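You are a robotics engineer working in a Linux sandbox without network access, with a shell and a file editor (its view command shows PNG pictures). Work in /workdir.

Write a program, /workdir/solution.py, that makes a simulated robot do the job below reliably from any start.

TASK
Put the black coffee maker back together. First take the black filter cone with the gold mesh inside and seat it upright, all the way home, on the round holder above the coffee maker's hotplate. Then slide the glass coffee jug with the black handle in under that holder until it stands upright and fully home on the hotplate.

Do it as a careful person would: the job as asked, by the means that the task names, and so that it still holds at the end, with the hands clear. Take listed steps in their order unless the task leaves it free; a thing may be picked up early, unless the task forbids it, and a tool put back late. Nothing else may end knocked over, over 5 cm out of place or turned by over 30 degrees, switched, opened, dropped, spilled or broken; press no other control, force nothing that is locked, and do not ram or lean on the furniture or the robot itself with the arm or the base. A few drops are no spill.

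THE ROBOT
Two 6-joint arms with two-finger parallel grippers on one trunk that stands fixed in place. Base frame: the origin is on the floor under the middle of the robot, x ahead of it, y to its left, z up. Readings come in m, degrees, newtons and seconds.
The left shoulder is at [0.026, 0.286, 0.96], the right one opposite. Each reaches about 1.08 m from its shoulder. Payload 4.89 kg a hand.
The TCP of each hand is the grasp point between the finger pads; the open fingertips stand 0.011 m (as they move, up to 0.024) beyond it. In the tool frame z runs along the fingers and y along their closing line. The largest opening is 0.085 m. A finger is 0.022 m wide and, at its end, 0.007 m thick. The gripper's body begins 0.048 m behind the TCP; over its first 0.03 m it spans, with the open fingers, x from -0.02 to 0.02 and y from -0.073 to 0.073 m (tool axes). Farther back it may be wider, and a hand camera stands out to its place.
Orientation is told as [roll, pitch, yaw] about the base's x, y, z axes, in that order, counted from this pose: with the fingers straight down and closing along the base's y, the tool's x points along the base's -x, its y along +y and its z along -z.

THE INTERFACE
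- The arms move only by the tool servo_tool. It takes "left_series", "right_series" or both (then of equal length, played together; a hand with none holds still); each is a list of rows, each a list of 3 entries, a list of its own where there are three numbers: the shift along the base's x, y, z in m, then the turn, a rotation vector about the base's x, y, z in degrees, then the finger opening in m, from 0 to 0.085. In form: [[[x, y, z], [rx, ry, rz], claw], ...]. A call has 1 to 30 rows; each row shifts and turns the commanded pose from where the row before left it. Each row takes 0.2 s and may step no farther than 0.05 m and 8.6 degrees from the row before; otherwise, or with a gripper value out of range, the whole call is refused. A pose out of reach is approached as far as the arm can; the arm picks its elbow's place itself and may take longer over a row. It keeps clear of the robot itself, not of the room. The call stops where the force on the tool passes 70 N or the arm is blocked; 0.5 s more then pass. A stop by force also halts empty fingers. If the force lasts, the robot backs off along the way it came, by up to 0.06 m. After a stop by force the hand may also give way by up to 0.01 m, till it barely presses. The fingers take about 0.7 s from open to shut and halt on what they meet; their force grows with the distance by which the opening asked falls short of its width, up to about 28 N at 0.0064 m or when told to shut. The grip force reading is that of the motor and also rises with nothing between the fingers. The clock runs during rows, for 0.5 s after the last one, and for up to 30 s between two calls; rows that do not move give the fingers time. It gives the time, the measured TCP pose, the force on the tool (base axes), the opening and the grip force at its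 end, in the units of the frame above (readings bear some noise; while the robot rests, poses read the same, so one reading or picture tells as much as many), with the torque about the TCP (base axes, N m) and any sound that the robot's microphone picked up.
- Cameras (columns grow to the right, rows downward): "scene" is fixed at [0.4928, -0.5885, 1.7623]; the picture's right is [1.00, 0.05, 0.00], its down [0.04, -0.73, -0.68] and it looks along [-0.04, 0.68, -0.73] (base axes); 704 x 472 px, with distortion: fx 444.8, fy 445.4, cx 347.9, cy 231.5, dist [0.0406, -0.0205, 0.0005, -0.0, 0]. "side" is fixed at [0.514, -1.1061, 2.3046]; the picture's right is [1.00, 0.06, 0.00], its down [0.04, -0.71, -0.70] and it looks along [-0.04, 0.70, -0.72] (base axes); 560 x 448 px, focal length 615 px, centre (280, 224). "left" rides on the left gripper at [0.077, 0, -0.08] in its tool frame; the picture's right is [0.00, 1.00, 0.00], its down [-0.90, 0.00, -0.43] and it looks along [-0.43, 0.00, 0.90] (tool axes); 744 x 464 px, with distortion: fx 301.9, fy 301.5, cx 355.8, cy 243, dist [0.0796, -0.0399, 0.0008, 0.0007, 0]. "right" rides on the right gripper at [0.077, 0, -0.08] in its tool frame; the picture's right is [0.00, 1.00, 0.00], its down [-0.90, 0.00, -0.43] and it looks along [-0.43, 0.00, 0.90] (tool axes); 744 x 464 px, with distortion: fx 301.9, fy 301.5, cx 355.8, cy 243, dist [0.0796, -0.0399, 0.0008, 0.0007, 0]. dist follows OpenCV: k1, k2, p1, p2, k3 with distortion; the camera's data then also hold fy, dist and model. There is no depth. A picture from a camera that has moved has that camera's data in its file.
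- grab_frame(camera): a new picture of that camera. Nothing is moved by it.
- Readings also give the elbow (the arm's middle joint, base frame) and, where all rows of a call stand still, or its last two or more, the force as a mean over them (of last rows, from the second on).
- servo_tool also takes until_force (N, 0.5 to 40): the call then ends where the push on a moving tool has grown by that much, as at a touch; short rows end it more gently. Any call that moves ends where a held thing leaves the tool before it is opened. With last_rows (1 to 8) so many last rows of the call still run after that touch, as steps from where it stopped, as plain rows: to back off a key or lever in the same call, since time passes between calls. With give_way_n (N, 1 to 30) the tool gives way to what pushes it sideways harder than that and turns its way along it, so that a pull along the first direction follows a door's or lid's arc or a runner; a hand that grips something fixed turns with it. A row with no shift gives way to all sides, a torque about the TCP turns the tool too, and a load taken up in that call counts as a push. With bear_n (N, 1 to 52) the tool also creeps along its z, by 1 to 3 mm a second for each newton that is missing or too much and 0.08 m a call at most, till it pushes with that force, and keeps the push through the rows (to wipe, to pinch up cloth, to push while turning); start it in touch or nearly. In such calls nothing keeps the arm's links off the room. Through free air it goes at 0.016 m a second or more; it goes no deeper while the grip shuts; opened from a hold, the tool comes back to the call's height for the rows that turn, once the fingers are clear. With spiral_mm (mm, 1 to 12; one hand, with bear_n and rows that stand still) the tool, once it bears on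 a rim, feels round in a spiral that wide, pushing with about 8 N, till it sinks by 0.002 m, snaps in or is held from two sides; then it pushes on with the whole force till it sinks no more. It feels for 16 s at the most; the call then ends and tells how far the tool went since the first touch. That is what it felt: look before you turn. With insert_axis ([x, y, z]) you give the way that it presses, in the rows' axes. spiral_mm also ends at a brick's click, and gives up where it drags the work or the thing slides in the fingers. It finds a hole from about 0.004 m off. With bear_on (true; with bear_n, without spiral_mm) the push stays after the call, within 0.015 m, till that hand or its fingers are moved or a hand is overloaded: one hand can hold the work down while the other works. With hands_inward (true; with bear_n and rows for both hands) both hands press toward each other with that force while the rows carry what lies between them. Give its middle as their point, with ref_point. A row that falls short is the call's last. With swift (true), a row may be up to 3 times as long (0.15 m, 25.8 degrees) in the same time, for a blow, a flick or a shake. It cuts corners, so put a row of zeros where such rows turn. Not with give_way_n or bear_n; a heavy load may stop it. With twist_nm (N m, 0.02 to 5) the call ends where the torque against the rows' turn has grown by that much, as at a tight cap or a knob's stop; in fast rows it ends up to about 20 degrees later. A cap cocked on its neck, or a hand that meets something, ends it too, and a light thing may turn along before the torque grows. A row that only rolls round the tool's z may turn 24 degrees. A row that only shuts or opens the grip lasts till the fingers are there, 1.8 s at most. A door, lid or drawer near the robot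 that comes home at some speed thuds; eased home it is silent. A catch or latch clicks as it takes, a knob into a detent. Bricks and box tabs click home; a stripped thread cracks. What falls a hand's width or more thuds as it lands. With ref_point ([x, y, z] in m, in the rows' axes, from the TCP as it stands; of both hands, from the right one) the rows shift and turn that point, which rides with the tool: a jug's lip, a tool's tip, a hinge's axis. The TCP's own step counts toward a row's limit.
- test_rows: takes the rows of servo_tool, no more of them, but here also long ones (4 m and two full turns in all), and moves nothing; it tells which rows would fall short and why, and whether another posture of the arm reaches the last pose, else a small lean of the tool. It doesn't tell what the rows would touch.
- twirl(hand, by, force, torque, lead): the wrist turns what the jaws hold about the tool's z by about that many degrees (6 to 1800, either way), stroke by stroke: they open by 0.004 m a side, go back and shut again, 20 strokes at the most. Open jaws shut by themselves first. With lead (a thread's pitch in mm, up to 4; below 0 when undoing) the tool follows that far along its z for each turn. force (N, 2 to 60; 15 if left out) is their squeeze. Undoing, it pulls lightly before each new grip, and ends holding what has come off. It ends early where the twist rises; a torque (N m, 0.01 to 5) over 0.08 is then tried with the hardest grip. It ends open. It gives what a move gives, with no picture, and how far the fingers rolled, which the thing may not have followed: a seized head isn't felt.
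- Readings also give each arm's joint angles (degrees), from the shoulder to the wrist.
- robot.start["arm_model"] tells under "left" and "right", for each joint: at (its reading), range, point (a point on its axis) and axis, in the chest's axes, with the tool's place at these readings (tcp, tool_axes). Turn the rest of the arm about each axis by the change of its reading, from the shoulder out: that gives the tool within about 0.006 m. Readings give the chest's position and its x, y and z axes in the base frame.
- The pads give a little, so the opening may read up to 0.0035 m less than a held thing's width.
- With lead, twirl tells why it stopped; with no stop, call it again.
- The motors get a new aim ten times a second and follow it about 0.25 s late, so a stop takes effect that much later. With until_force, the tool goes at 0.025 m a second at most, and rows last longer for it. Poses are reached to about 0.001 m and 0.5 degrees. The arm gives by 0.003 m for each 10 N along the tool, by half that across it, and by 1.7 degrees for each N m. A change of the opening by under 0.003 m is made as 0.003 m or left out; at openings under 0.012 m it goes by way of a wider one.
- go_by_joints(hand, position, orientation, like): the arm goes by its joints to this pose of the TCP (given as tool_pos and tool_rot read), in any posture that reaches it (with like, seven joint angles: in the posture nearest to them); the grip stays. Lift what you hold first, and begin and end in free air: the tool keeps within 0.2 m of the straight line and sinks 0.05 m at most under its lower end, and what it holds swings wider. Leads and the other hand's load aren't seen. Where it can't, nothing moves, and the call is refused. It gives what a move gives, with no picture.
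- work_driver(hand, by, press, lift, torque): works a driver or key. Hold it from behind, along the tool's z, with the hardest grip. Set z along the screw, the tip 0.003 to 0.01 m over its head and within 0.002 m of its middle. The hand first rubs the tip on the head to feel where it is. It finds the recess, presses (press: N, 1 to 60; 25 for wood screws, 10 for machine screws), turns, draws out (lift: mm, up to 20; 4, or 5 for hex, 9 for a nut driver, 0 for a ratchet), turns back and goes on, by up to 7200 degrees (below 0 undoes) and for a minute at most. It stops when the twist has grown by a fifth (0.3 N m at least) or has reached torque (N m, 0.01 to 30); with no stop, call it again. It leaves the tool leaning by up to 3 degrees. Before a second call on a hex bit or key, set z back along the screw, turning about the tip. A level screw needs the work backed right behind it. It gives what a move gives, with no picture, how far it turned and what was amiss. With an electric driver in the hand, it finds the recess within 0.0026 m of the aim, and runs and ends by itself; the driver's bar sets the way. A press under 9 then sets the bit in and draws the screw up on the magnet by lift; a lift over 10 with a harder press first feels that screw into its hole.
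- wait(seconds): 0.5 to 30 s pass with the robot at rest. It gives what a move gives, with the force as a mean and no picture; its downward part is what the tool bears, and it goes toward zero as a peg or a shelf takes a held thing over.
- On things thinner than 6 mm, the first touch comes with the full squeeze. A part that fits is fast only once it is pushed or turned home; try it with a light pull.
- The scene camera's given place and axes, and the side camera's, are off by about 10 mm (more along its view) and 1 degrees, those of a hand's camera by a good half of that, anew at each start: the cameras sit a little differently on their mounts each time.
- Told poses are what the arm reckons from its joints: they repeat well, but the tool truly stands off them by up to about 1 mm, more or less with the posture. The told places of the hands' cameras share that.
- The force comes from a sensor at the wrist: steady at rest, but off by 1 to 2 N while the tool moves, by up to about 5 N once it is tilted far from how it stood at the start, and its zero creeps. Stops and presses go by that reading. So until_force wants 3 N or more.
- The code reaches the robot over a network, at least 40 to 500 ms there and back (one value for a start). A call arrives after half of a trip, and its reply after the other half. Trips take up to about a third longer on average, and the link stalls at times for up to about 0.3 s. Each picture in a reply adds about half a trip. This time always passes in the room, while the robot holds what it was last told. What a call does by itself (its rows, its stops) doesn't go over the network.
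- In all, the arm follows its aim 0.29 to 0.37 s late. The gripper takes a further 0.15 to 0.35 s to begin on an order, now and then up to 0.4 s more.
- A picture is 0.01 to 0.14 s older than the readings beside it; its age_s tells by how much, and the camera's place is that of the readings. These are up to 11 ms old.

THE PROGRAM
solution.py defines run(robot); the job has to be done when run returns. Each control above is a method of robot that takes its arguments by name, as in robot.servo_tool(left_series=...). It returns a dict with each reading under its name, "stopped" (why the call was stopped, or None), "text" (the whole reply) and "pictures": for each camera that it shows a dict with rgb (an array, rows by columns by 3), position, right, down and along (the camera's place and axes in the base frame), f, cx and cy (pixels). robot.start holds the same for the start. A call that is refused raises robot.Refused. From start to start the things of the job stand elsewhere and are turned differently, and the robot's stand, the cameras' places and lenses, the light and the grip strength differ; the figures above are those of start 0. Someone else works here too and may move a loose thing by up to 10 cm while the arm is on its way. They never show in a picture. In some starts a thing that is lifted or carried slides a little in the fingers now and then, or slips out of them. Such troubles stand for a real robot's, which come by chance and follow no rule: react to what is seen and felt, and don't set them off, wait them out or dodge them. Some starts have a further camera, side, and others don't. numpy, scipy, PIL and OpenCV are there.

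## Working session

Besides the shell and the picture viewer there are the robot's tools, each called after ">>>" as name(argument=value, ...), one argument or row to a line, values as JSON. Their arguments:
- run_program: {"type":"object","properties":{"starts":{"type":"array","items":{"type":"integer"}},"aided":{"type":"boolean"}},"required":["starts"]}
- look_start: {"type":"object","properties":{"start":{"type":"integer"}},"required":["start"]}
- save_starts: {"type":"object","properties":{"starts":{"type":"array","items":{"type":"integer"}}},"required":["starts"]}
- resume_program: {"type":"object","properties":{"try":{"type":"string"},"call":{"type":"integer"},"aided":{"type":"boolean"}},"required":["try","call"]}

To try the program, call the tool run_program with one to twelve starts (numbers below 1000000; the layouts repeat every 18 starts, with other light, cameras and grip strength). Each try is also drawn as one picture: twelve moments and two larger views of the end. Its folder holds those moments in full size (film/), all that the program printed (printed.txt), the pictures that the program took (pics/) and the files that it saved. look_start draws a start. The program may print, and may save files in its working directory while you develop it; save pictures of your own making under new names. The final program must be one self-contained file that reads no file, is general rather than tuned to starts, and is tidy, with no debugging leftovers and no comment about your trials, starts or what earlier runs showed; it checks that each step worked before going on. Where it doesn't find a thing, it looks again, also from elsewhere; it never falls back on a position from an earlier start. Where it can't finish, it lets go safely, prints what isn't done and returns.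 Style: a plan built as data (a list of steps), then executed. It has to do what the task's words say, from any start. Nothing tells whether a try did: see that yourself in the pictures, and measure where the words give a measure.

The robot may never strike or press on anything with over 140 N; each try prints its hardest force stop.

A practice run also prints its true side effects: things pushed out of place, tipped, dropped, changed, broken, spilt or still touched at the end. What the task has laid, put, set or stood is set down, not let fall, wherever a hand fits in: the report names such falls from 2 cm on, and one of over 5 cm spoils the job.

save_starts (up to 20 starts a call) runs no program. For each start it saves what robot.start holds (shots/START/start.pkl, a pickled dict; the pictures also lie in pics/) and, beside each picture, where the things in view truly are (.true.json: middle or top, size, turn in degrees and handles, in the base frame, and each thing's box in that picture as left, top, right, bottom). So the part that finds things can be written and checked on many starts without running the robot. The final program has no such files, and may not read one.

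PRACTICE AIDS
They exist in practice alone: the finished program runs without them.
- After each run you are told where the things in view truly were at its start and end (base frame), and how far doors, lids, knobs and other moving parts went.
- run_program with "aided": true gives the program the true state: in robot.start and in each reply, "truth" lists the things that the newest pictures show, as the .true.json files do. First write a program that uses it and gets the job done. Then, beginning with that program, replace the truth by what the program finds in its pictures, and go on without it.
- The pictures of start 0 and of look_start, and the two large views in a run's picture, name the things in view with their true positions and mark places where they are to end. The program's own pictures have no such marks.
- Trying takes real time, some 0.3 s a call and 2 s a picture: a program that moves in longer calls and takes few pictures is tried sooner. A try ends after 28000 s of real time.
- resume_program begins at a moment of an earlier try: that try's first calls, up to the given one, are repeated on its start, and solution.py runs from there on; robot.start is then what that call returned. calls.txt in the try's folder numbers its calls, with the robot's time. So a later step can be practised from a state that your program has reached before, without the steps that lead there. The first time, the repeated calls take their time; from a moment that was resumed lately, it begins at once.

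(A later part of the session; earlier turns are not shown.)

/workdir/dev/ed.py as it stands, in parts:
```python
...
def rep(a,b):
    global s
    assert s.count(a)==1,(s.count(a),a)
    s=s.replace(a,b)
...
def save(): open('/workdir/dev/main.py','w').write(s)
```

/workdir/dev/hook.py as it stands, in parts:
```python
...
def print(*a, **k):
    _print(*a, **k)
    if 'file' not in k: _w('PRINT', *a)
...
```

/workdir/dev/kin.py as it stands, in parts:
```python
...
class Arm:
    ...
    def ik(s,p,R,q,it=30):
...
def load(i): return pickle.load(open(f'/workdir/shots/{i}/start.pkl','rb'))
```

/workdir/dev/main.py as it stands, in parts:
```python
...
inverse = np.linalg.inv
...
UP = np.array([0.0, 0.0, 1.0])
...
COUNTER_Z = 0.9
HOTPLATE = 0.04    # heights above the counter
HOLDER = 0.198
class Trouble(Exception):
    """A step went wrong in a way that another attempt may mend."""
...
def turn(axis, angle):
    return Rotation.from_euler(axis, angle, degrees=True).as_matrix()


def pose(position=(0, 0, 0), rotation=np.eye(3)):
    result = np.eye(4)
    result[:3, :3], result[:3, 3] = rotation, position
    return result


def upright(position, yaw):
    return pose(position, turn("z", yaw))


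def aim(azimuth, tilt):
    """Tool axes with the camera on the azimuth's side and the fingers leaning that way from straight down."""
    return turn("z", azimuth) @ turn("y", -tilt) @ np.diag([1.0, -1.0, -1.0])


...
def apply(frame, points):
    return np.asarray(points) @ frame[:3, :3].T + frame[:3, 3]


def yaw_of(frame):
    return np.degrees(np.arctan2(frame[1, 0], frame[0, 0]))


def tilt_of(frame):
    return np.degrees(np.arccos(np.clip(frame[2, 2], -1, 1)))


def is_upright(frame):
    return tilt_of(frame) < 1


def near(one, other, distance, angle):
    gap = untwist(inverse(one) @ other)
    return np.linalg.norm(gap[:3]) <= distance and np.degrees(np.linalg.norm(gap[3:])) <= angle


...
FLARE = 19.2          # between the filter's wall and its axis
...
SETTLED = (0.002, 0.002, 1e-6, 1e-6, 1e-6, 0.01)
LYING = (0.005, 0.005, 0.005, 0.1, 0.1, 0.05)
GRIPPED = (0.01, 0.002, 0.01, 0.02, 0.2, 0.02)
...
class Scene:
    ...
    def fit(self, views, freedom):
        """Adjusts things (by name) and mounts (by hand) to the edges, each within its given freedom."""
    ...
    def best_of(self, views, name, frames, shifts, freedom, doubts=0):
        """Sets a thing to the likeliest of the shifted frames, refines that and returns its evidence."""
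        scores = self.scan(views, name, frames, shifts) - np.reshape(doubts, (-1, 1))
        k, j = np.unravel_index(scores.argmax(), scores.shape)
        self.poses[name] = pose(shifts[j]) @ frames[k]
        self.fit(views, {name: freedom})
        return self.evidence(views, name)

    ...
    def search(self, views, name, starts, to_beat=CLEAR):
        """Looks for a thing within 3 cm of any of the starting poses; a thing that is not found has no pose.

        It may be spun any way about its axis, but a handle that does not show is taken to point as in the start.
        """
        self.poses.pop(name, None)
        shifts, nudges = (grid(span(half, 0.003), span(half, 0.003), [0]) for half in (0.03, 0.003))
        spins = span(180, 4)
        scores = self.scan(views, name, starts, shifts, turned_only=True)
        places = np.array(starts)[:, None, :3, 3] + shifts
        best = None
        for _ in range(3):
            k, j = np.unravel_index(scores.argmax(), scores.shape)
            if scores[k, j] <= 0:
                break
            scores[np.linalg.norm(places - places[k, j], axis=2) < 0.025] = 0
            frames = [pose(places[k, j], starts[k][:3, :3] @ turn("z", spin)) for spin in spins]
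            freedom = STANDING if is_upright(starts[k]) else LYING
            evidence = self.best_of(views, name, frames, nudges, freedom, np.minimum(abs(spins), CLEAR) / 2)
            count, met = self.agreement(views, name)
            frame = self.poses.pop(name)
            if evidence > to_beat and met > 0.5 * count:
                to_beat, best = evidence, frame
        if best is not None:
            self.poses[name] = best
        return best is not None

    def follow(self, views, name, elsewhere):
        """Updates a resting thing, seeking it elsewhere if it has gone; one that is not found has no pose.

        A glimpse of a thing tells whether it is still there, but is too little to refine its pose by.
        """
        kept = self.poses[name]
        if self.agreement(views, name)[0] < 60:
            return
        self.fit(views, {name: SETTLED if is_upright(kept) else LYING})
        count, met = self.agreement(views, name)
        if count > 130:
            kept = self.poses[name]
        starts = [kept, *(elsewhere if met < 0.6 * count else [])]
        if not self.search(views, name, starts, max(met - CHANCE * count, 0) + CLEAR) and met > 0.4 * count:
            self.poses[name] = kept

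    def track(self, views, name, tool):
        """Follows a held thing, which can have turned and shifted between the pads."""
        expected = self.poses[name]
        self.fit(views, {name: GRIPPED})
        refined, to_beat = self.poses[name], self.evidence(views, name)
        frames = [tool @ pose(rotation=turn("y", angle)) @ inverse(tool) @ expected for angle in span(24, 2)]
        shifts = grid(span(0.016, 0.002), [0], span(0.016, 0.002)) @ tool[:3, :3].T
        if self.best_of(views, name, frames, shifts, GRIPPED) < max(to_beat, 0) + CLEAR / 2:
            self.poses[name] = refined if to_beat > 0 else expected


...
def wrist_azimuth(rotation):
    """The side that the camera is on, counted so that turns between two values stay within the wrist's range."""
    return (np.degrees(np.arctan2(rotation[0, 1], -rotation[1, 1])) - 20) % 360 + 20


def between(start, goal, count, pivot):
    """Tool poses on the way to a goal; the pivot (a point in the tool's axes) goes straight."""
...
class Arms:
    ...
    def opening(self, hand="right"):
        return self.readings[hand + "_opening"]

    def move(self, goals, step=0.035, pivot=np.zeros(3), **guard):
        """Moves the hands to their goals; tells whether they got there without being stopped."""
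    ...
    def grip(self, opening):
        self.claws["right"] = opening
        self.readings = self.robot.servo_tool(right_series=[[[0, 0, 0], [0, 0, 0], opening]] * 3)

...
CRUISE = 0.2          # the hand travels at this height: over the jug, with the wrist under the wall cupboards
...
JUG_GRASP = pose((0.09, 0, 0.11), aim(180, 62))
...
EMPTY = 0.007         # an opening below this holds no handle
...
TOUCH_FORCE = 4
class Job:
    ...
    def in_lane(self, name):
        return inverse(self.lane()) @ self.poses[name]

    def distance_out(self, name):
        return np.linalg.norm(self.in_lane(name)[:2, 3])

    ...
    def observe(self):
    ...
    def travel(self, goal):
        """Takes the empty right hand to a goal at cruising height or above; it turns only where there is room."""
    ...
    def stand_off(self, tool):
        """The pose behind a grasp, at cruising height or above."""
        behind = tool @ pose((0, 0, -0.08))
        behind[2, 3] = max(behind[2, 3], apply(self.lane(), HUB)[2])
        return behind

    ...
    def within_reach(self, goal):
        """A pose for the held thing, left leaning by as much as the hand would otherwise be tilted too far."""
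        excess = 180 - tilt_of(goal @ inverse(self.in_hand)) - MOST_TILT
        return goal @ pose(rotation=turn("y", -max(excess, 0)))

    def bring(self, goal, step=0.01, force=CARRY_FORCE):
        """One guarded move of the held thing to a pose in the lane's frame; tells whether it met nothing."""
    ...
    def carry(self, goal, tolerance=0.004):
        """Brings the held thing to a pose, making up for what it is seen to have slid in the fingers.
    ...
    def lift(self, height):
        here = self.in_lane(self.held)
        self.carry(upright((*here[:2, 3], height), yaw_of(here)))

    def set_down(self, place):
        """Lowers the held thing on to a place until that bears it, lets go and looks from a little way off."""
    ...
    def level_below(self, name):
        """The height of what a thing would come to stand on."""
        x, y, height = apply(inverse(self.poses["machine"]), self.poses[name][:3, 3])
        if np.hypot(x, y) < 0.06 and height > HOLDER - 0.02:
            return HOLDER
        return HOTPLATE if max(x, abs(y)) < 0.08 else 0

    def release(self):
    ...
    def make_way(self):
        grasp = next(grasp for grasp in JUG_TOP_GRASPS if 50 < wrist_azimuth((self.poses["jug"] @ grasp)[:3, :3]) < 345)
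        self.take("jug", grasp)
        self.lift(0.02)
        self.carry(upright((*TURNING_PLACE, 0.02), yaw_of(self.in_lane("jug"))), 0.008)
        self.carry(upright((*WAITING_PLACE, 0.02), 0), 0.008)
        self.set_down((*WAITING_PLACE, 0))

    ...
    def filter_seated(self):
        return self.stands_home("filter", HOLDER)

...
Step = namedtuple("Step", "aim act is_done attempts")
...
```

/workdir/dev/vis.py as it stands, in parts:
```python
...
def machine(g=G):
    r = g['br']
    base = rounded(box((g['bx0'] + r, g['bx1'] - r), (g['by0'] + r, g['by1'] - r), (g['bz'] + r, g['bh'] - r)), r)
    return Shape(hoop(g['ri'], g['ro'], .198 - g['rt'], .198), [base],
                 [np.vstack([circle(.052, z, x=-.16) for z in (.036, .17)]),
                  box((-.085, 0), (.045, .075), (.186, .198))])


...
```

```bash
cd /workdir && sed -n 420,900p dev/main.py
```

```text
# ---------------------------------------------------------------- moving

def wrist_azimuth(rotation):
    """The side that the camera is on, counted so that turns between two values stay within the wrist's range."""
    return (np.degrees(np.arctan2(rotation[0, 1], -rotation[1, 1])) - 20) % 360 + 20


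def between(start, goal, count, pivot):
    """Tool poses on the way to a goal; the pivot (a point in the tool's axes) goes straight."""
    azimuths = [wrist_azimuth(frame[:3, :3]) for frame in (start, goal)]
    first, last = (turn("z", -azimuth) @ frame[:3, :3] for azimuth, frame in zip(azimuths, (start, goal)))
    lean = Rotation.from_matrix(last @ first.T).as_rotvec()
    way = []
    for share in np.linspace(0, 1, count + 1):
        rotation = turn("z", np.interp(share, (0, 1), azimuths)) @ Rotation.from_rotvec(share * lean).as_matrix() @ first
        way.append(pose((1 - share) * apply(start, pivot) + share * apply(goal, pivot) - rotation @ pivot, rotation))
    return way


def strides(way):
    """Shift and turn from each pose to the next, as an array of rows by 2 by 3."""
    return np.array([(b[:3, 3] - a[:3, 3], Rotation.from_matrix(b[:3, :3] @ a[:3, :3].T).as_rotvec(degrees=True))
                     for a, b in zip(way, way[1:])])


class Arms:
    def __init__(self, robot):
        self.robot, self.readings = robot, robot.start
        self.claws = {hand: OPEN for hand in HANDS}
        self.cameras = {}

    def tool(self, hand="right"):
        rotation = turn("xyz", self.readings[hand + "_tool_rot"]) @ aim(180, 0)
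        return pose(self.readings[hand + "_tool_pos"], rotation)

    def opening(self, hand="right"):
        return self.readings[hand + "_opening"]

    def move(self, goals, step=0.035, pivot=np.zeros(3), **guard):
        """Moves the hands to their goals; tells whether they got there without being stopped."""
        def ways(count):
            return {hand: strides(between(self.tool(hand), goal, count, pivot)) for hand, goal in goals.items()}

        longest = np.linalg.norm(np.vstack(list(ways(40).values())), axis=2).max(axis=0)
        count = int(40 * max(longest / (step, 8))) + 1
        series = {hand + "_series": [[*stride.tolist(), self.claws[hand]] for stride in (*way, np.zeros((2, 3)))]
                  for hand, way in ways(count).items()}
        for first in range(0, count + 1, 30):
            self.readings = self.robot.servo_tool(**{key: rows[first:first + 30] for key, rows in series.items()}, **guard)
            if self.readings["stopped"]:
                return False
        return all(near(self.tool(hand), goal, 0.006, 3) for hand, goal in goals.items())

    def go(self, **goals):
        """A move through free air."""
        if not self.move(goals):
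            raise Trouble("an arm did not get where it was sent")

    def grip(self, opening):
        self.claws["right"] = opening
        self.readings = self.robot.servo_tool(right_series=[[[0, 0, 0], [0, 0, 0], opening]] * 3)

    def look(self):
        grippers = {hand: (gripper(self.opening(hand)), self.tool(hand)) for hand in HANDS}
        views = []
        for hand in HANDS:
            picture = self.robot.grab_frame(camera=hand)["pictures"][hand]
            on_tool = self.cameras.setdefault(hand, inverse(self.tool(hand)) @ camera_pose(picture))
            views.append(View(hand, picture, self.tool(hand) @ on_tool, grippers))
        return views


# ---------------------------------------------------------------- the job

# Places are given in the lane's frame: it starts on the counter under the holder and its x axis leads out of
# the machine's open side, swung toward the robot so that the wrist stays out from under the cooker hood.
LANE_SWING = -9
CRUISE = 0.2          # the hand travels at this height: over the jug, with the wrist under the wall cupboards
HUB = (0.27, 0, CRUISE)
TURNING_PLACE = (0.38, 0.02)
WAITING_PLACE = (0.42, 0.13)
OFF_THE_BASE = 0.16   # from this far out a thing clears the machine on its way up or down

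FIRST_LOOKOUTS = [    # base frame, short of the counter: (left, right)
    (pose((0.3, 0.2, 1.32), aim(180, -10)), pose((0.33, -0.12, 1.3), aim(195, -5))),
    (pose((0.3, 0.08, 1.3), aim(195, -25)), pose((0.33, -0.25, 1.28), aim(215, -20))),
]
WATCH = pose((0.07, -0.24, 0.27), aim(264, -52))
SURVEY = [            # (left, right)
    (pose((-0.01, -0.22, 0.35), aim(270, -15)), pose((0.29, -0.15, 0.3), aim(260, 0))),
    (pose((0.05, -0.22, 0.26), aim(295, -35)), pose((0.23, -0.04, 0.27), aim(170, 35))),
    (WATCH, pose((0.2, 0, 0.22), aim(180, 57))),
]
LOOKOUTS = [pose((0.3, -0.12, CRUISE), aim(270, -15)), pose((0.48, 0, CRUISE), aim(180, 55)),
            pose((0.18, 0, CRUISE), aim(180, 55)), pose((0.42, -0.1, CRUISE), aim(240, -20))]
LAST_LOOK = pose((0.25, 0, 0.27), aim(180, 69))

# Tool poses in the frame of the thing; all of them pinch the handle.
FILTER_GRASP = pose((0.086, 0, 0.084), aim(180, 57))
JUG_GRASP = pose((0.09, 0, 0.11), aim(180, 62))
JUG_TOP_GRASPS = [pose((0.073, 0, 0.119), aim(azimuth, 0)) for azimuth in (180, 0)]
HANDLE_CLAW = 0.045
EMPTY = 0.007         # an opening below this holds no handle
MOST_TILT = 76        # beyond this the forearm comes near the counter

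# Where the foot of a carried thing passes, as (distance out, height); the last leg is a touch-down.
FILTER_WAY = [(OFF_THE_BASE, 0.056), (OFF_THE_BASE, 0.228), (0.09, 0.228), (0.055, 0.221), (0, 0.212)]
JUG_WAY = [(0.17, 0.025), (OFF_THE_BASE, 0.052), (0.11, 0.052), (0.055, 0.051), (0, 0.05)]
HOME_TOLERANCE = 0.003
CARRY_FORCE = 6
TOUCH_FORCE = 4


class Job:
    def __init__(self, robot):
        self.arms, self.scene = Arms(robot), Scene()
        self.poses = self.scene.poses
        self.calibrated = False
        self.held, self.in_hand, self.as_taken = None, None, None

    # where things are

    def lane(self):
        return self.poses["machine"] @ upright((0, 0, 0), LANE_SWING)

    def in_lane(self, name):
        return inverse(self.lane()) @ self.poses[name]

    def distance_out(self, name):
        return np.linalg.norm(self.in_lane(name)[:2, 3])

    def standing_poses(self, name):
        """Poses, a search's reach apart, in which a loose thing can stand."""
        cells = [grid(span(0.06, 0.06), span(0.06, 0.06), [HOTPLATE]), grid(0.36 + span(0.3, 0.06), span(0.24, 0.06), [0])]
        if name == "filter":
            cells.append(grid((-0.03, 0.03), (-0.03, 0.03), [HOLDER]))
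        return [self.lane() @ pose(cell) for cell in np.vstack(cells)]

    def lying_poses(self):
        """The same for the filter fallen on its side."""
        cells = grid(0.27 + span(0.18, 0.06), 0.06 + span(0.18, 0.06), [0])
        on_its_side = pose((-0.05, 0, 0.029), turn("y", 90 - FLARE))
        return [self.lane() @ upright(cell, heading) @ on_its_side for cell in cells for heading in range(0, 360, 8)]

    def locate(self, views):
        for name in ("filter", "jug"):
            update = self.scene.follow if name in self.poses else self.scene.search
            update(views, name, self.standing_poses(name))

    def observe(self):
        views, machine = self.arms.look(), self.poses["machine"]
        if self.held:
            self.poses[self.held] = self.arms.tool() @ self.in_hand
            self.scene.track(views, self.held, self.arms.tool())
            self.in_hand = inverse(self.arms.tool()) @ self.poses[self.held]
        around = [machine @ pose(shift) for shift in grid(span(0.12, 0.06), span(0.12, 0.06), [0])]
        self.scene.follow(views, "machine", around)
        self.poses.setdefault("machine", machine)
        if not self.held:
            self.locate(views)
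        return views

    # handling

    def travel(self, goal):
        """Takes the empty right hand to a goal at cruising height or above; it turns only where there is room."""
        self.back_off()
        tool, hub = self.arms.tool(), apply(self.lane(), HUB)
        if not near(pose(rotation=tool[:3, :3]), pose(rotation=goal[:3, :3]), 1, 25):
            self.arms.go(right=pose(hub, tool[:3, :3]))
            self.arms.go(right=pose(hub, goal[:3, :3]))
        self.arms.go(right=goal)

    def stand_off(self, tool):
        """The pose behind a grasp, at cruising height or above."""
        behind = tool @ pose((0, 0, -0.08))
        behind[2, 3] = max(behind[2, 3], apply(self.lane(), HUB)[2])
        return behind

    def back_off(self):
        """Draws the hand back along its fingers if it is down among the things or close to the machine."""
        tool = self.arms.tool()
        x, y, height = apply(inverse(self.lane()), tool[:3, 3])
        if height < CRUISE - 0.005 or np.hypot(x, y) < 0.14:
            self.arms.go(right=tool @ pose((0, 0, -0.045)))
            self.arms.go(right=self.stand_off(tool))

    def take(self, name, grasp):
        """Closes on a thing's handle, looking at each stage of the approach whether it still stands there."""
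        seen = self.poses[name]
        self.travel(self.stand_off(seen @ grasp))
        self.arms.grip(HANDLE_CLAW)
        for gap in (0.045, 0, None):
            self.observe()
            if name not in self.poses or not near(seen, self.poses[name], 0.012 if gap else 0.006, 6):
                raise Trouble(f"the {name} is no longer where it was seen")
            if gap is not None:
                seen = self.poses[name]
                if not self.arms.move({"right": seen @ grasp @ pose((0, 0, -gap))}, 0.01, until_force=TOUCH_FORCE):
                    raise Trouble(f"the hand met something on its way to the {name}")
        self.arms.grip(0)
        if not EMPTY < self.arms.opening() < 0.02:
            raise Trouble(f"the fingers did not close on the handle of the {name}")
        self.held = name
        self.in_hand = self.as_taken = inverse(self.arms.tool()) @ self.poses[name]

    def within_reach(self, goal):
        """A pose for the held thing, left leaning by as much as the hand would otherwise be tilted too far."""
        excess = 180 - tilt_of(goal @ inverse(self.in_hand)) - MOST_TILT
        return goal @ pose(rotation=turn("y", -max(excess, 0)))

    def bring(self, goal, step=0.01, force=CARRY_FORCE):
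        """One guarded move of the held thing to a pose in the lane's frame; tells whether it met nothing."""
        tool = self.lane() @ self.within_reach(goal) @ inverse(self.in_hand)
        free = self.arms.move({"right": tool}, step, self.in_hand[:3, 3], until_force=force)
        self.poses[self.held] = self.arms.tool() @ self.in_hand
        if self.arms.opening() < EMPTY:
            raise Trouble(f"the {self.held} slipped out of the fingers")
        return free

    def carry(self, goal, tolerance=0.004):
        """Brings the held thing to a pose, making up for what it is seen to have slid in the fingers.

        One that has slid far is to be gripped anew, unless it is so high up that the holder is the nearest rest.
        """
        start = self.in_lane(self.held)
        for _ in range(4):
            free = self.bring(goal)
            self.observe()
            if goal[2, 3] < HOLDER and not near(inverse(self.as_taken), inverse(self.in_hand), 0.007, 9):
                raise Trouble(f"the {self.held} has slid in the fingers")
            if near(self.in_lane(self.held), self.within_reach(goal), tolerance, 2):
                return
            if not free:
                self.bring(start)
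                self.observe()
        raise Trouble(f"the {self.held} could not be carried on")

    def lift(self, height):
        here = self.in_lane(self.held)
        self.carry(upright((*here[:2, 3], height), yaw_of(here)))

    def set_down(self, place):
        """Lowers the held thing on to a place until that bears it, lets go and looks from a little way off."""
        x, y, height = place
        yaw = yaw_of(self.in_lane(self.held))
        self.carry(upright((x, y, height + 0.006), yaw), 0.0015)
        if self.bring(upright((x, y, height - 0.006), yaw), 0.002, TOUCH_FORCE):
            raise Trouble(f"the {self.held} was not felt to touch down")
        self.release()

    def level_below(self, name):
        """The height of what a thing would come to stand on."""
        x, y, height = apply(inverse(self.poses["machine"]), self.poses[name][:3, 3])
        if np.hypot(x, y) < 0.06 and height > HOLDER - 0.02:
            return HOLDER
        return HOTPLATE if max(x, abs(y)) < 0.08 else 0

    def release(self):
        if self.held:
            here = self.in_lane(self.held)
            self.poses[self.held] = self.lane() @ upright((*here[:2, 3], self.level_below(self.held)), yaw_of(here))
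        self.held = None
        self.arms.grip(HANDLE_CLAW)
        self.back_off()
        self.observe()

    def unload(self):
        """Lowers what is still held until it is borne, clear of the machine's edges."""
        if not self.held or self.arms.opening() < EMPTY:
            return
        here, out = self.in_lane(self.held), self.distance_out(self.held)
        place, yaw = here[:2, 3], yaw_of(here)
        if 0.03 < out < OFF_THE_BASE - 0.015:
            height = max(here[2, 3], HOTPLATE + 0.012)
            self.bring(upright((*place, height), yaw))
            place = (0, 0) if out < 0.09 and height < HOLDER / 2 else (OFF_THE_BASE, 0)
            self.bring(upright((*place, height), yaw))
        self.bring(upright((*place, self.level_below(self.held) - 0.015), yaw), 0.004, TOUCH_FORCE)

    # the steps and their checks

    def find_machine(self):
        starts = [pose(cell) for cell in grid(0.62 + span(0.18, 0.06), 0.15 + span(0.3, 0.06), [COUNTER_Z])]
        views = []
        self.poses.clear()
        for lookout in (None, *FIRST_LOOKOUTS):
            if lookout:
                self.arms.go(left=lookout[0], right=lookout[1])
            views += self.arms.look()
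            for hand in HANDS:
                self.scene.find_mount(views, hand)
            if self.scene.search(views, "machine", starts):
                break
        else:
            raise Trouble("the coffee maker is not in sight")
        self.locate(views)
        for left, right in SURVEY:
            self.arms.go(left=self.lane() @ left, right=self.lane() @ right)
            views += self.arms.look()
        for hand in HANDS:
            self.scene.find_mount(views, hand)
        for _ in range(2):
            self.scene.fit(views, {**dict.fromkeys(HANDS, MOUNTED), **dict.fromkeys(self.poses, STANDING)})
        count, met = self.scene.agreement(views, "machine")
        if met < 0.5 * count:
            raise Trouble("the pictures of the coffee maker do not agree")
        self.calibrated = True
        for name in ("filter", "jug"):
            self.scene.search(views[-4:], name, self.standing_poses(name))

    def machine_found(self):
        return self.calibrated

    def find_things(self):
        views = []
        for lookout in LOOKOUTS:
            self.travel(self.lane() @ lookout)
            views += self.observe()
            for name in ("filter", "jug"):
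                if name not in self.poses:
                    self.scene.search(views, name, self.standing_poses(name))
            if "filter" not in self.poses:
                self.scene.search(views[-2:], "filter", self.lying_poses())
            if self.things_found():
                return

    def things_found(self):
        return "filter" in self.poses and "jug" in self.poses

    def make_way(self):
        grasp = next(grasp for grasp in JUG_TOP_GRASPS if 50 < wrist_azimuth((self.poses["jug"] @ grasp)[:3, :3]) < 345)
        self.take("jug", grasp)
        self.lift(0.02)
        self.carry(upright((*TURNING_PLACE, 0.02), yaw_of(self.in_lane("jug"))), 0.008)
        self.carry(upright((*WAITING_PLACE, 0.02), 0), 0.008)
        self.set_down((*WAITING_PLACE, 0))

    def way_made(self):
        jug = self.in_lane("jug")
        if jug[2, 3] > HOTPLATE / 2:
            return True
        return abs(yaw_of(jug)) < 22 and (self.filter_seated() or np.linalg.norm(jug[:2, 3] - WAITING_PLACE) < 0.025)

    def seat_filter(self):
        self.take("filter", FILTER_GRASP)
        if self.in_lane("filter")[2, 3] > HOLDER - 0.02:
            self.lift(HOLDER + 0.008)
        else:
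            self.lift(FILTER_WAY[0][1])
            for out, height in FILTER_WAY:
                self.carry(pose((out, 0, height)))
        self.set_down((0, 0, HOLDER))

    def stands_home(self, name, height):
        return np.linalg.norm(self.in_lane(name)[:3, 3] - height * UP) < HOME_TOLERANCE

    def filter_seated(self):
        return self.stands_home("filter", HOLDER)

    def slide_jug_in(self):
        self.take("jug", JUG_GRASP)
        way = [(out, height) for out, height in JUG_WAY if out < self.distance_out("jug")]
        self.lift(way[0][1])
        for out, height in way:
            self.carry(pose((out, 0, height)))
        self.set_down((0, 0, HOTPLATE))

    def jug_home(self):
        return self.stands_home("jug", HOTPLATE)

    def withdraw(self):
        self.travel(self.lane() @ LAST_LOOK)
        self.observe()

    def hands_clear(self):
        return near(self.arms.tool(), self.lane() @ LAST_LOOK, 0.01, 5)


Step = namedtuple("Step", "aim act is_done attempts")

PLAN = [
    Step("find the coffee maker and calibrate the cameras", Job.find_machine, Job.machine_found, 3),
    Step("find the filter and the jug", Job.find_things, Job.things_found, 4),
    Step("stand the jug out of the way, handle outward", Job.make_way, Job.way_made, 8),
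    Step("seat the filter on its holder", Job.seat_filter, Job.filter_seated, 8),
    Step("slide the jug home on the hotplate", Job.slide_jug_in, Job.jug_home, 8),
    Step("draw the hand clear", Job.withdraw, Job.hands_clear, 4),
]


def attempt(robot, job, action):
    try:
        action(job)
        return True
    except (Trouble, robot.Refused) as trouble:
        print(f"Trouble: {trouble}")
        return False


def run(robot):
    """Works at the first step of the plan that the latest pictures do not show as done, until there is none."""
    job, tried = Job(robot), Counter()
    while True:
        step = next((step for step in PLAN if not step.is_done(job)), None)
        if step is None:
            print("Done: the filter is seated on its holder and the jug stands home on the hotplate.")
            return
        if tried[step] == step.attempts:
            print("Not done:", "; ".join(rest.aim for rest in PLAN[PLAN.index(step):]))
            return
        tried[step] += 1
        if not attempt(robot, job, step.act) and job.calibrated:
            attempt(robot, job, Job.unload)
            attempt(robot, job, Job.release)
```

```bash
cd /workdir && cat dev/hook.py dev/mk.sh dev/lg.sh dev/ev.sh dev/ed.py dev/rep.py; ls; ls dev; cat dev/t4.py | head -60; cat dev/kin.py
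```

```text
# ---- development logging
import pickle as _pk, time as _tm
_log = open('log.txt', 'w'); _looks = []
def _f(T): u = untwist(T); return '[%.1f %.1f %.1f | %.1f %.1f %.1f]' % (*(u[:3] * 1e3), *np.degrees(u[3:]))
def _w(*a): print(*a, file=_log, flush=True)
_run = run; _look = Arms.look; _move = Arms.move; _obs = Job.observe; _init = View.__init__; _jobs = []
def _vinit(s, hand, picture, nominal, grippers):
    _init(s, hand, picture, nominal, grippers); s.meta = {k: v for k, v in picture.items() if k != 'rgb'}
View.__init__ = _vinit
def _look2(s):
    v = _look(s); j = _jobs[0]
    _looks.append(dict(readings={k: x for k, x in s.readings.items() if k.startswith(('left', 'right', 'clock'))}, meta=[x.meta for x in v], nominal=[x.nominal for x in v],
                       before=dict(j.poses), mounts=dict(j.scene.mounts), held=j.held, in_hand=j.in_hand))
    return v
def _move2(s, goals, *a, **k):
    ok = _move(s, goals, *a, **k); r = s.readings
    _w('  move', r['clock'], 'ok' if ok else 'NOT', r['right_tool_pos'], r['right_tool_rot'], 'F', r['right_force'], r['right_opening'], [round(x) for x in r['right_joint angles']], (r['stopped'] or '')[:90])
    return ok
def _obs2(s):
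    t = _tm.process_time(); old = s.in_hand; v = _obs(s); _looks[-1]['after'] = dict(s.poses); o = ''
    for n in s.poses:
        c, m = s.scene.agreement(v, n) if n == 'machine' or not s.held or n == s.held else (0, 0)
        if c: o += ' %s %s %d/%.2f' % (n[0], _f(s.poses[n] if n == 'machine' else s.in_lane(n)), c, m / c)
    if s.held and not near(old, s.in_hand, .003, 2): o += ' SLID ' + _f(inverse(old) @ s.in_hand)
    _w('look', len(_looks) - 1, s.held or '-', '%.1fs' % (_tm.process_time() - t) + o)
    return v
Arms.look, Arms.move, Job.observe = _look2, _move2, _obs2
_ji = Job.__init__
def _ji2(s, r): _ji(s, r); _jobs[:] = [s]
Job.__init__ = _ji2
_print = print
def print(*a, **k):
    _print(*a, **k)
    if 'file' not in k: _w('PRINT', *a)
def run(robot):
    _looks.clear()
    try: _run(robot)
    finally:
        _w('mounts', [_f(m) for m in _jobs[0].scene.mounts.values()]); _pk.dump(_looks, open('looks.pkl', 'wb'))
cd /workdir && cat dev/main.py dev/hook.py > solution.py && python -c "import solution" && rm -f log.txt && python -m pyflakes dev/main.py 2>/dev/null; true
grep -v "^  move.* ok " /workdir/runs/$1/log.txt | sed -E 's/ [0-9.]+s m \[[^]]*\] [0-9]+\// m/; s/stopped in row [0-9]+ \((right|left) hand\): //; s/the force on the tool changed by as much as was asked.*/touch/' | cut -c1-${2:-200}
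for d in "$@"; do echo "== $d"; sh /workdir/dev/lg.sh $d 175 | grep -v "touch$" | sed -E 's/ m \[[^]]*\] [0-9]+\/[0-9.]+//; s/; the commanded.*//' | grep -E "SLID|PRINT Tr|PRINT Not|NOT"; done
s=open('/workdir/dev/main.py').read()
def rep(a,b):
    global s
    assert s.count(a)==1,(s.count(a),a)
    s=s.replace(a,b)
def between(a,b,new):
    global s
    assert s.count(a)==1,(s.count(a),a)
    i=s.index(a);j=s.index(b,i);s=s[:i]+new+s[j:]
def save(): open('/workdir/dev/main.py','w').write(s)
import pickle,glob,cv2,numpy as np,json
import main as M
from main import *
from mont import mont
np.set_printoptions(precision=4,suppress=True,linewidth=150)
def f6(T): u=untwist(T);return '[%.1f %.1f %.1f | %.1f %.1f %.1f]'%(*(u[:3]*1e3),*np.degrees(u[3:]))
def truth(i):
    t=[]
    for c in ('scene','left','right'):
        u=json.load(open(f'/workdir/shots/{i%18}/pics/000_{c}.true.json'));t+=u['things'] if isinstance(u,dict) else u
    g={o['name']:o for o in t};H=np.array(g['coffee maker filter seat']['top']);j=g['coffee jug'];a=np.radians(j['yaw'])
    return dict(machine=upright([H[0],H[1],.9],-84),filter=upright([H[0],H[1],.94],-90),jug=upright(np.r_[np.array(j['centre'][:2])-.0225*np.array([np.cos(a),np.sin(a)]),.9],j['yaw']))
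class Run:
    def __init__(s,name):
        s.d='/workdir/runs/'+name;s.L=pickle.load(open(s.d+'/looks.pkl','rb'))
        s.files=[[f for f in sorted(glob.glob(f'{s.d}/pics/*_{h}.png')) if '/000_' not in f] for h in HANDS]
    def views(s,k):
        l=s.L[k];r=l['readings'];g={h:(gripper(r[h+'_opening']),pose(r[h+'_tool_pos'],turn('xyz',r[h+'_tool_rot'])@aim(180,0))) for h in HANDS};vs=[]
        for j,h in enumerate(HANDS):
            rgb=cv2.imread(s.files[j][k])[:,:,::-1];v=View(h,dict(l['meta'][j],rgb=rgb),l['nominal'][j],g)
            m=l['meta'][j];K=np.array([[m['f'],0,m['cx']],[0,m['fy'],m['cy']],[0,0,1]]);K2=K.copy();K2[[0,1],[0,1]]*=1.04
            v.rgb=cv2.undistort(rgb,K,np.array(m['dist'],float),None,K2);vs.append(v)
        return vs
    def scene(s,k,which='after'):
        sc=Scene();sc.poses.update(s.L[k].get(which,s.L[k]['before']));sc.mounts=dict(s.L[k]['mounts']);return sc
def show(sc,v,z=1.3,crop=None,gamma=.7):
    im=(255*(v.rgb[:,:,::-1]/255.)**gamma).astype(np.uint8);o=np.zeros(2)
    if crop: im=im[crop[1]:crop[3],crop[0]:crop[2]];o=np.array(crop[:2])
    im=cv2.resize(im,None,fx=z,fy=z,interpolation=cv2.INTER_CUBIC)
    for n in [v.hand]+list(sc.poses):
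        sh,fr=sc.bodies(v)[n];p,nr,g=outline(v,sh,fr,sc.others(v,n))
        if not len(p):continue
        at=v.pixels(apply(fr,p));m,w=v.match(at,nr,g,2.5)
        for u,ww,gg in zip((at-o+.5)*z-.5,w*np.exp(-(m/2)**2),g):
            cv2.circle(im,(int(round(u[0])),int(round(u[1]))),1,((255,255,0) if gg else (0,255,0)) if ww>.4 else (0,0,255),-1)
    return im
dev
pics
runs
shots
solution.py
start0
G.pkl
a.txt
b.txt
ba.py
base.py
cal.pkl
cam.py
d_left.npy
d_right.npy
dbg.py
ed.py
ev.sh
geo.py
hook.py
kin.py
lg.sh
m1.png
m2.png
m3.png
main.py
main_v1.py
main_v2.py
mk.sh
mont.py
rep.py
srch.py
t1.py
t2.py
t3.py
t4.py
t5.py
t6.py
vis.py
from rep import *
from kin import Arm
st=pickle.load(open('/workdir/shots/0/start.pkl','rb'));A=Arm(st,'right');print(A.rng.tolist())
for q in ([8,47,90,220,11,172],[8,46,91,216,11,169],[9,27,99,151,27,118]):
    p,R,P,ax=A.fk(q);print(np.round(p,3),np.round(P[2:],3).tolist())
for H in ((.548,.12),(.648,.12),(.548,.22),(.648,.22)):
    lane=upright((*H,.9),-93)
    for (x,z) in ((.09,.15),(.265,.11),(.49,.11),(.086,.282),(.22,.084)):
        q=[9,27,99,151,27,118];o=''
        for t in (62,72,76,80,84):
            G=lane@pose((x,0,z),aim(180,t));qs,ok=A.follow(q,G[:3,3],G[:3,:3]);q=qs[-1];P=A.fk(q)[2]
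            o+=' | %d: z%.3f j5 %3d j6 %2d'%(t,P[3:,2].min(),q[3],q[4])
        print(H,x,z,o)
import numpy as np,pickle
from scipy.spatial.transform import Rotation as Rot
R0=np.diag([-1.,1,-1])
def rpy2R(r): return Rot.from_euler('xyz',r,degrees=True).as_matrix()@R0
def R2rpy(R): return Rot.from_matrix(R@R0.T).as_euler('xyz',degrees=True)
class Arm:
    def __init__(s,start,hand):
        m=start['arm_model'][hand]; s.idx=[0,1,3,4,5,6]
        c=np.array(start['chest position'])
        s.at=np.array(m['at'])[s.idx]; s.rng=np.array(m['range'])[s.idx]
        s.pt=np.array(m['point'])[s.idx]+c; s.ax=np.array(m['axis'])[s.idx]; s.ax/=np.linalg.norm(s.ax,axis=1)[:,None]
        s.tcp=np.array(m['tcp'])+c; s.R=np.array(m['tool_axes']).T
    def fk(s,q):
        R=np.eye(3);t=np.zeros(3);P=[];A=[]
        for i in range(6):
            P.append(R@s.pt[i]+t);A.append(R@s.ax[i])
            Ri=Rot.from_rotvec(s.ax[i]*np.radians(q[i]-s.at[i])).as_matrix()
            t=t+R@(s.pt[i]-Ri@s.pt[i]);R=R@Ri
        return R@s.tcp+t,R@s.R,np.array(P),np.array(A)
    def ik(s,p,R,q,it=30):
        q=np.array(q,float)
        for _ in range(it):
            pp,RR,P,A=s.fk(q)
            e=np.r_[p-pp,Rot.from_matrix(R@RR.T).as_rotvec()]
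            if np.linalg.norm(e)<1e-4: return q,True
            J=np.vstack([np.cross(A,pp-P).T,A.T])
            d=J.T@np.linalg.solve(J@J.T+1e-5*np.eye(6),e)
            d*=min(1,0.3/np.abs(d).max())
            q+=np.degrees(d)
        return q,False
    def follow(s,q,p,R,n=20):
        p0,Ra,_,_=s.fk(q); rv=Rot.from_matrix(R@Ra.T).as_rotvec(); qs=[]
        for k in range(1,n+1):
            q,ok=s.ik(p0+(p-p0)*k/n,Rot.from_rotvec(rv*k/n).as_matrix()@Ra,q); qs.append(q)
        return np.array(qs),ok
def tool(az,tilt,flip=False):
    """fingers lean by tilt toward azimuth az; camera on that (upper) side, or lower side if flip"""
    a,t=np.radians([az,tilt]); h=np.array([np.cos(a),np.sin(a),0]);up=np.array([0,0,1.])
    z=h*np.sin(t)-up*np.cos(t); x=h*np.cos(t)+up*np.sin(t)
    if flip:x=-x
    return np.c_[x,np.cross(z,x),z]
def load(i): return pickle.load(open(f'/workdir/shots/{i}/start.pkl','rb'))
```

```bash
cd /workdir/dev && cp main.py main_v3.py && cat > e1.py <<'EOF'
from ed import *
rep('''LYING = (0.005, 0.005, 0.005, 0.1, 0.1, 0.05)''','''LOOSE = (0.005, 0.005, 0.005, 0.1, 0.1, 0.05)''')
rep('''STANDING if is_upright(starts[k]) else LYING''','''STANDING if is_upright(starts[k]) else LOOSE''')
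rep('''SETTLED if is_upright(kept) else LYING''','''SETTLED if is_upright(kept) else LOOSE''')
rep('''    def track(self, views, name, tool):''','''    def track(self, views, name, tool, freedom):''')
rep('''        self.fit(views, {name: GRIPPED})''','''        self.fit(views, {name: freedom})''')
rep('''frames, shifts, GRIPPED) <''','''frames, shifts, freedom) <''')
rep('''        return all(near(self.tool(hand), goal, 0.006, 3)''','''        return all(near(self.tool(hand), goal, 0.012, 3)''')
between('''CRUISE = 0.2 ''','''OFF_THE_BASE = ''','''CRUISE = 0.19         # the hand travels at this height: over the jug, with the wrist under the wall cupboards
HUB = (0.27, 0, CRUISE)
TURNING_PLACES = {"jug": (0.38, 0.02), "filter": (0.27, 0)}
WAITING_PLACES = {"jug": (0.42, 0.13), "filter": (0.17, 0)}
''')
between('''# Tool poses in the frame of the thing''','''MOST_TILT =''','''# Tool poses in the frame of the thing that pinch its handle: from behind to put it home, from above to turn it.
GRASPS = {"jug": pose((0.09, 0, 0.11), aim(180, 62)), "filter": pose((0.086, 0, 0.084), aim(180, 57))}
TOP_GRASPS = {"jug": pose((0.073, 0, 0.119), aim(180, 0)), "filter": pose((0.083, 0, 0.088), aim(180, 0))}
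FLIP = pose(rotation=turn("z", 180))

# The least and the most that the fingers stand open on a part, and how it can move between them.
Pinch = namedtuple("Pinch", "least most freedom")
HANDLE = Pinch(0.007, 0.02, GRIPPED)
WALL = Pinch(-0.001, 0.008, LOOSE)
CLAW = 0.045          # opening on the way to a part and away from it
MIDDLE = 0.05         # a held thing is turned about the point so far up its axis
''')
rep('''class Job:
''','''def either_way_round(tools):
    """Those of the tool poses, and of the same with the camera on the other side, that the wrist can take."""
    return [frame for tool in tools for frame in (tool, tool @ FLIP) if 50 < wrist_azimuth(frame[:3, :3]) < 345]


def wall_grasps(lying):
    """Tool poses that pinch the rim of a lying filter from above, at either side where the handle leaves room."""
    lowest = np.degrees(np.arctan2(-lying[2, 1], -lying[2, 0]))
    return [lying @ upright((0, 0, 0), lowest + side * 100) @ pose((0.0655, 0, 0.103), turn("y", FLARE) @ aim(-side * 90, 60))
            for side in (1, -1) if not 68 < -side * lowest % 360 < 180]


class Job:
''')
rep('''        self.held, self.in_hand, self.as_taken = None, None, None''','''        self.held, self.pinch, self.in_hand, self.as_taken = None, None, None, None''')
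rep('''self.held, self.arms.tool())
''','''self.held, self.arms.tool(), self.pinch.freedom)
''')
between('''    def stand_off(self, tool):''','''    def within_reach(''','''    def stand_off(self, tool):
        """The pose behind a grasp: at cruising height, unless the grasp is higher."""
        behind = tool @ pose((0, 0, -0.08))
        if tool[2, 3] < COUNTER_Z + CRUISE:
            behind[2, 3] = COUNTER_Z + CRUISE
        return behind

    def back_off(self):
        """Draws the hand back along its fingers if it is down among the things or close to the machine."""
        tool = self.arms.tool()
        x, y, height = apply(inverse(self.lane()), tool[:3, 3])
        if height < CRUISE - 0.005 or np.hypot(x, y) < 0.14:
            drawn, behind = tool @ pose((0, 0, -0.045)), self.stand_off(tool)
            if drawn[2, 3] < behind[2, 3]:
                self.arms.go(right=drawn)
            self.arms.go(right=behind)

    def take(self, name, tool, pinch=HANDLE):
        """Closes on a thing at a tool pose, looking at each stage of the approach whether it is still there."""
        seen = self.poses[name]
        grasp = inverse(seen) @ tool
        self.travel(self.stand_off(tool))
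        self.arms.grip(CLAW)
        for gap in (0.045, 0, None):
            self.observe()
            if name not in self.poses or not near(seen, self.poses[name], 0.012 if gap else 0.006, 6):
                raise Trouble(f"the {name} is no longer where it was seen")
            if gap is not None:
                seen = self.poses[name]
                if not self.arms.move({"right": seen @ grasp @ pose((0, 0, -gap))}, 0.01, until_force=TOUCH_FORCE):
                    raise Trouble(f"the hand met something on its way to the {name}")
        self.arms.grip(0)
        if not pinch.least < self.arms.opening() < pinch.most:
            raise Trouble(f"the fingers did not close on the {name} as they should")
        self.held, self.pinch = name, pinch
        self.in_hand = self.as_taken = inverse(self.arms.tool()) @ self.poses[name]

    def still_holds(self):
        return self.held and self.arms.opening() > self.pinch.least

''')
rep('''step, self.in_hand[:3, 3], until_force=force)''','''step, apply(self.in_hand, MIDDLE * UP), until_force=force)''')
rep('''        if self.arms.opening() < EMPTY:
            raise''','''        if not self.still_holds():
            raise''')
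between('''    def release(self):''','''        place, yaw = here[:2, 3]''','''    def release(self):
        """Lets go, draws back and looks; a thing that was not let go about upright has to be found anew."""
        if self.held:
            here = self.in_lane(self.held)
            self.poses[self.held] = self.lane() @ upright((*here[:2, 3], self.level_below(self.held)), yaw_of(here))
            if tilt_of(here) > TOPPLING:
                del self.poses[self.held]
        self.held = None
        self.arms.grip(CLAW)
        self.back_off()
        self.observe()

    def unload(self):
        """Lowers what is still held until it is borne, clear of the machine's edges."""
        if not self.still_holds():
            return
        here, out = self.in_lane(self.held), self.distance_out(self.held)
        if tilt_of(here) > TOPPLING:
            self.bring(pose(-here[2, 3] * UP) @ here, 0.004, TOUCH_FORCE)
            return
''')
rep('''MOST_TILT = 76 ''','''TOPPLING = 40         # a thing that leans more is taken as lying
MOST_TILT = 76 ''')
between('''    def make_way(self):''','''        if self.in_lane("filter")[2, 3] > HOLDER - 0.02:''','''    def park(self, name):
        """Takes a thing from above, turns its handle outward where there is room and stands it at its waiting place."""
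        self.take(name, either_way_round([self.poses[name] @ TOP_GRASPS[name]])[0])
        self.lift(0.02)
        yaw = yaw_of(self.in_lane(name))
        for places, heading in ((TURNING_PLACES, yaw), (TURNING_PLACES, 0), (WAITING_PLACES, 0)):
            self.carry(upright((*places[name], 0.02), heading), 0.008)
        self.set_down((*WAITING_PLACES[name], 0))

    def is_parked(self, name, distance):
        """Whether a thing is on the machine, or near its waiting place with the handle outward."""
        here = self.in_lane(name)
        waiting = abs(yaw_of(here)) < 22 and np.linalg.norm(here[:2, 3] - WAITING_PLACES[name]) < distance
        return waiting or here[2, 3] > HOTPLATE / 2

    def park_jug(self):
        self.park("jug")

    def jug_parked(self):
        return self.is_parked("jug", np.inf if self.filter_seated() else 0.025)

    def stand_filter_up(self):
        """Takes the fallen filter by its wall, swings its mouth toward the machine and tips it upright."""
        place = (*TURNING_PLACES["filter"], MIDDLE + 0.022)
        middle = apply(self.lane(), place)
        self.take("filter", min(either_way_round(wall_grasps(self.poses["filter"])),
                                key=lambda tool: np.linalg.norm(apply(tool, (0.04, 0, 0)) - middle)), WALL)
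        self.observe()
        self.as_taken = self.in_hand
        self.carry(pose(0.025 * UP) @ self.in_lane("filter"), 0.008)
        lying = self.in_lane("filter")
        mouth = np.degrees(np.arctan2(lying[1, 2], lying[0, 2]))
        for heading, tip in ((mouth, 0), (168, 0), (168, tilt_of(lying))):
            rotation = turn("z", heading) @ turn("y", -tip) @ turn("z", -mouth) @ lying[:3, :3]
            self.carry(pose(place, rotation) @ pose(-MIDDLE * UP), 0.008)
        self.set_down((*place[:2], 0))

    def filter_stands(self):
        return is_upright(self.poses["filter"])

    def park_filter(self):
        self.park("filter")

    def filter_parked(self):
        return self.is_parked("filter", 0.08)

    def seat_filter(self):
        self.take("filter", self.poses["filter"] @ GRASPS["filter"])
''')
rep('''self.take("jug", JUG_GRASP)''','''self.take("jug", self.poses["jug"] @ GRASPS["jug"])''')
rep('''Job.make_way, Job.way_made, 8),
''','''Job.park_jug, Job.jug_parked, 8),
    Step("stand the filter up if it has fallen", Job.stand_filter_up, Job.filter_stands, 6),
    Step("turn its handle outward if it stands on the counter", Job.park_filter, Job.filter_parked, 6),
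''')
save()
EOF
python e1.py && sh mk.sh && cat > t7.py <<'EOF'
from rep import *
from kin import Arm
st=pickle.load(open('/workdir/shots/0/start.pkl','rb'));A=Arm(st,'right');print(A.rng.tolist())
def lying(mid,heading,handle):
    return upright((*mid,0),heading)@pose((-0.048,0,0.032),turn('y',73)@turn('z',handle))
def go(q,T0,T1):
    Q=[]
    for T in between(T0,T1,20,np.zeros(3))[1:]:
        q,ok=A.ik(T[:3,3],T[:3,:3],q);Q.append(q)
    return np.array(Q)
for H in ((.548,.12),(.648,.22)):
  lane=upright((*H,.9),-93)
  for heading in (45,135,225,315):
   for hd in (60,-60):
    L=lane@lying((.24,.05),heading,hd)
    c=either_way_round(wall_grasps(L));mid=apply(lane,(.27,0,.072))
    T=min(c,key=lambda t:np.linalg.norm(apply(t,(.04,0,0))-mid));ih=inverse(T)@L;l=inverse(lane)@L
    T0=lane@pose((.27,0,.19),aim(180,57));q=A.follow([9,27,99,151,27,118],T0[:3,3],T0[:3,:3])[0][-1];Q=[go(q,T0,T)];P=T
    for h,tip in ((heading,0),(168,0),(168,73)):
        R=turn('z',h)@turn('y',-tip)@turn('z',-heading)@l[:3,:3];G=lane@pose((.27,0,.072),R)@pose(-MIDDLE*UP)@inverse(ih)
        Q.append(go(Q[-1][-1],P,G));P=G
    Q=np.vstack(Q);t=inverse(lane)@T
    print(H,heading,hd,len(c),t[:3,3].round(3),'tilt %.0f az %.0f -> %.0f %.0f'%(180-tilt_of(T),wrist_azimuth(T[:3,:3]),180-tilt_of(G),wrist_azimuth(G[:3,:3])),Q.min(0)[3:].round(),Q.max(0)[3:].round())
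EOF
python t7.py; sed -n 60,90p /workdir/runs/007_start20/calls.txt | cut -c1-110; ls /workdir/runs | tail -30 | tr '\n' ' '
```

```text
[[-170.0, 170.0], [-95.0, 112.0], [2.0, 164.0], [-66.0, 273.0], [-170.0, 170.0], [-175.0, 175.0]]
(0.548, 0.12) 45 60 4 [0.319 0.038 0.073] tilt 11 az 111 -> 62 245 [ 95.  28. -63.] [134.  99.  79.]
(0.548, 0.12) 45 -60 4 [0.319 0.038 0.073] tilt 11 az 111 -> 62 245 [ 95.  28. -63.] [134.  99.  79.]
(0.548, 0.12) 135 60 3 [0.161 0.038 0.073] tilt 11 az 243 -> 62 265 [  68.   29. -101.] [141.  99.  71.]
(0.548, 0.12) 135 -60 3 [0.161 0.038 0.073] tilt 11 az 243 -> 62 265 [  68.   29. -101.] [141.  99.  71.]
(0.548, 0.12) 225 60 4 [ 0.252 -0.029  0.073] tilt 11 az 333 -> 62 265 [  57.   29. -131.] [141. 109.  64.]
(0.548, 0.12) 225 -60 4 [ 0.252 -0.029  0.073] tilt 11 az 333 -> 62 265 [  57.   29. -131.] [141. 109.  64.]
(0.548, 0.12) 315 60 3 [ 0.228 -0.029  0.073] tilt 11 az 201 -> 62 65 [86. 28. -2.] [134. 101. 147.]
(0.548, 0.12) 315 -60 3 [ 0.228 -0.029  0.073] tilt 11 az 201 -> 62 65 [86. 28. -2.] [134. 101. 147.]
(0.648, 0.22) 45 60 4 [0.319 0.038 0.073] tilt 11 az 111 -> 62 245 [ 84.  31. -41.] [154.  98.  99.]
(0.648, 0.22) 45 -60 4 [0.319 0.038 0.073] tilt 11 az 111 -> 62 245 [ 84.  31. -41.] [154.  98.  99.]
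(0.648, 0.22) 135 60 3 [0.161 0.038 0.073] tilt 11 az 243 -> 62 265 [ 52.  34. -77.] [170.  98.  89.]
(0.648, 0.22) 135 -60 3 [0.161 0.038 0.073] tilt 11 az 243 -> 62 265 [ 52.  34. -77.] [170.  98.  89.]
(0.648, 0.22) 225 60 4 [ 0.252 -0.029  0.073] tilt 11 az 333 -> 62 265 [  42.   34. -126.] [170. 108.  81.]
(0.648, 0.22) 225 -60 4 [ 0.252 -0.029  0.073] tilt 11 az 333 -> 62 265 [  42.   34. -126.] [170. 108.  81.]
(0.648, 0.22) 315 60 3 [ 0.228 -0.029  0.073] tilt 11 az 201 -> 62 65 [84. 31.  4.] [154. 101. 151.]
(0.648, 0.22) 315 -60 3 [ 0.228 -0.029  0.073] tilt 11 az 201 -> 62 65 [84. 31.  4.] [154. 101. 151.]
60 111.7 s grab_frame
61 116.6 s servo_tool
62 116.8 s grab_frame
63 117.1 s grab_frame
64 121.2 s servo_tool
65 123.2 s servo_tool
66 123.4 s grab_frame
67 123.8 s grab_frame
68 131.1 s servo_tool
69 131.3 s grab_frame
70 131.6 s grab_frame
71 134.4 s servo_tool
72 136.4 s servo_tool
73 137.8 s servo_tool
74 139.2 s servo_tool
75 139.4 s grab_frame
76 139.7 s grab_frame
77 144.1 s servo_tool
78 148.3 s servo_tool
79 150.1 s servo_tool
80 150.3 s grab_frame
81 150.6 s grab_frame
82 157.6 s servo_tool
83 161.7 s servo_tool
84 164.1 s servo_tool
85 164.3 s grab_frame
86 164.6 s grab_frame
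87 172.2 s servo_tool
88 172.4 s grab_frame
89 172.7 s grab_frame
90 180.9 s servo_tool
004_start6 004_start7 004_start8 004_start9 005_start0 005_start10 005_start14 006_start1 006_start10 006_start4 007_start18 007_start19 007_start20 007_start21 007_start22 007_start23 008_start20 009_start20 010_start20 011_start20 012_start20 012_start22 012_start24 012_start25 012_start26 012_start27 012_start28 012_start29 012_start30 012_start31 
```

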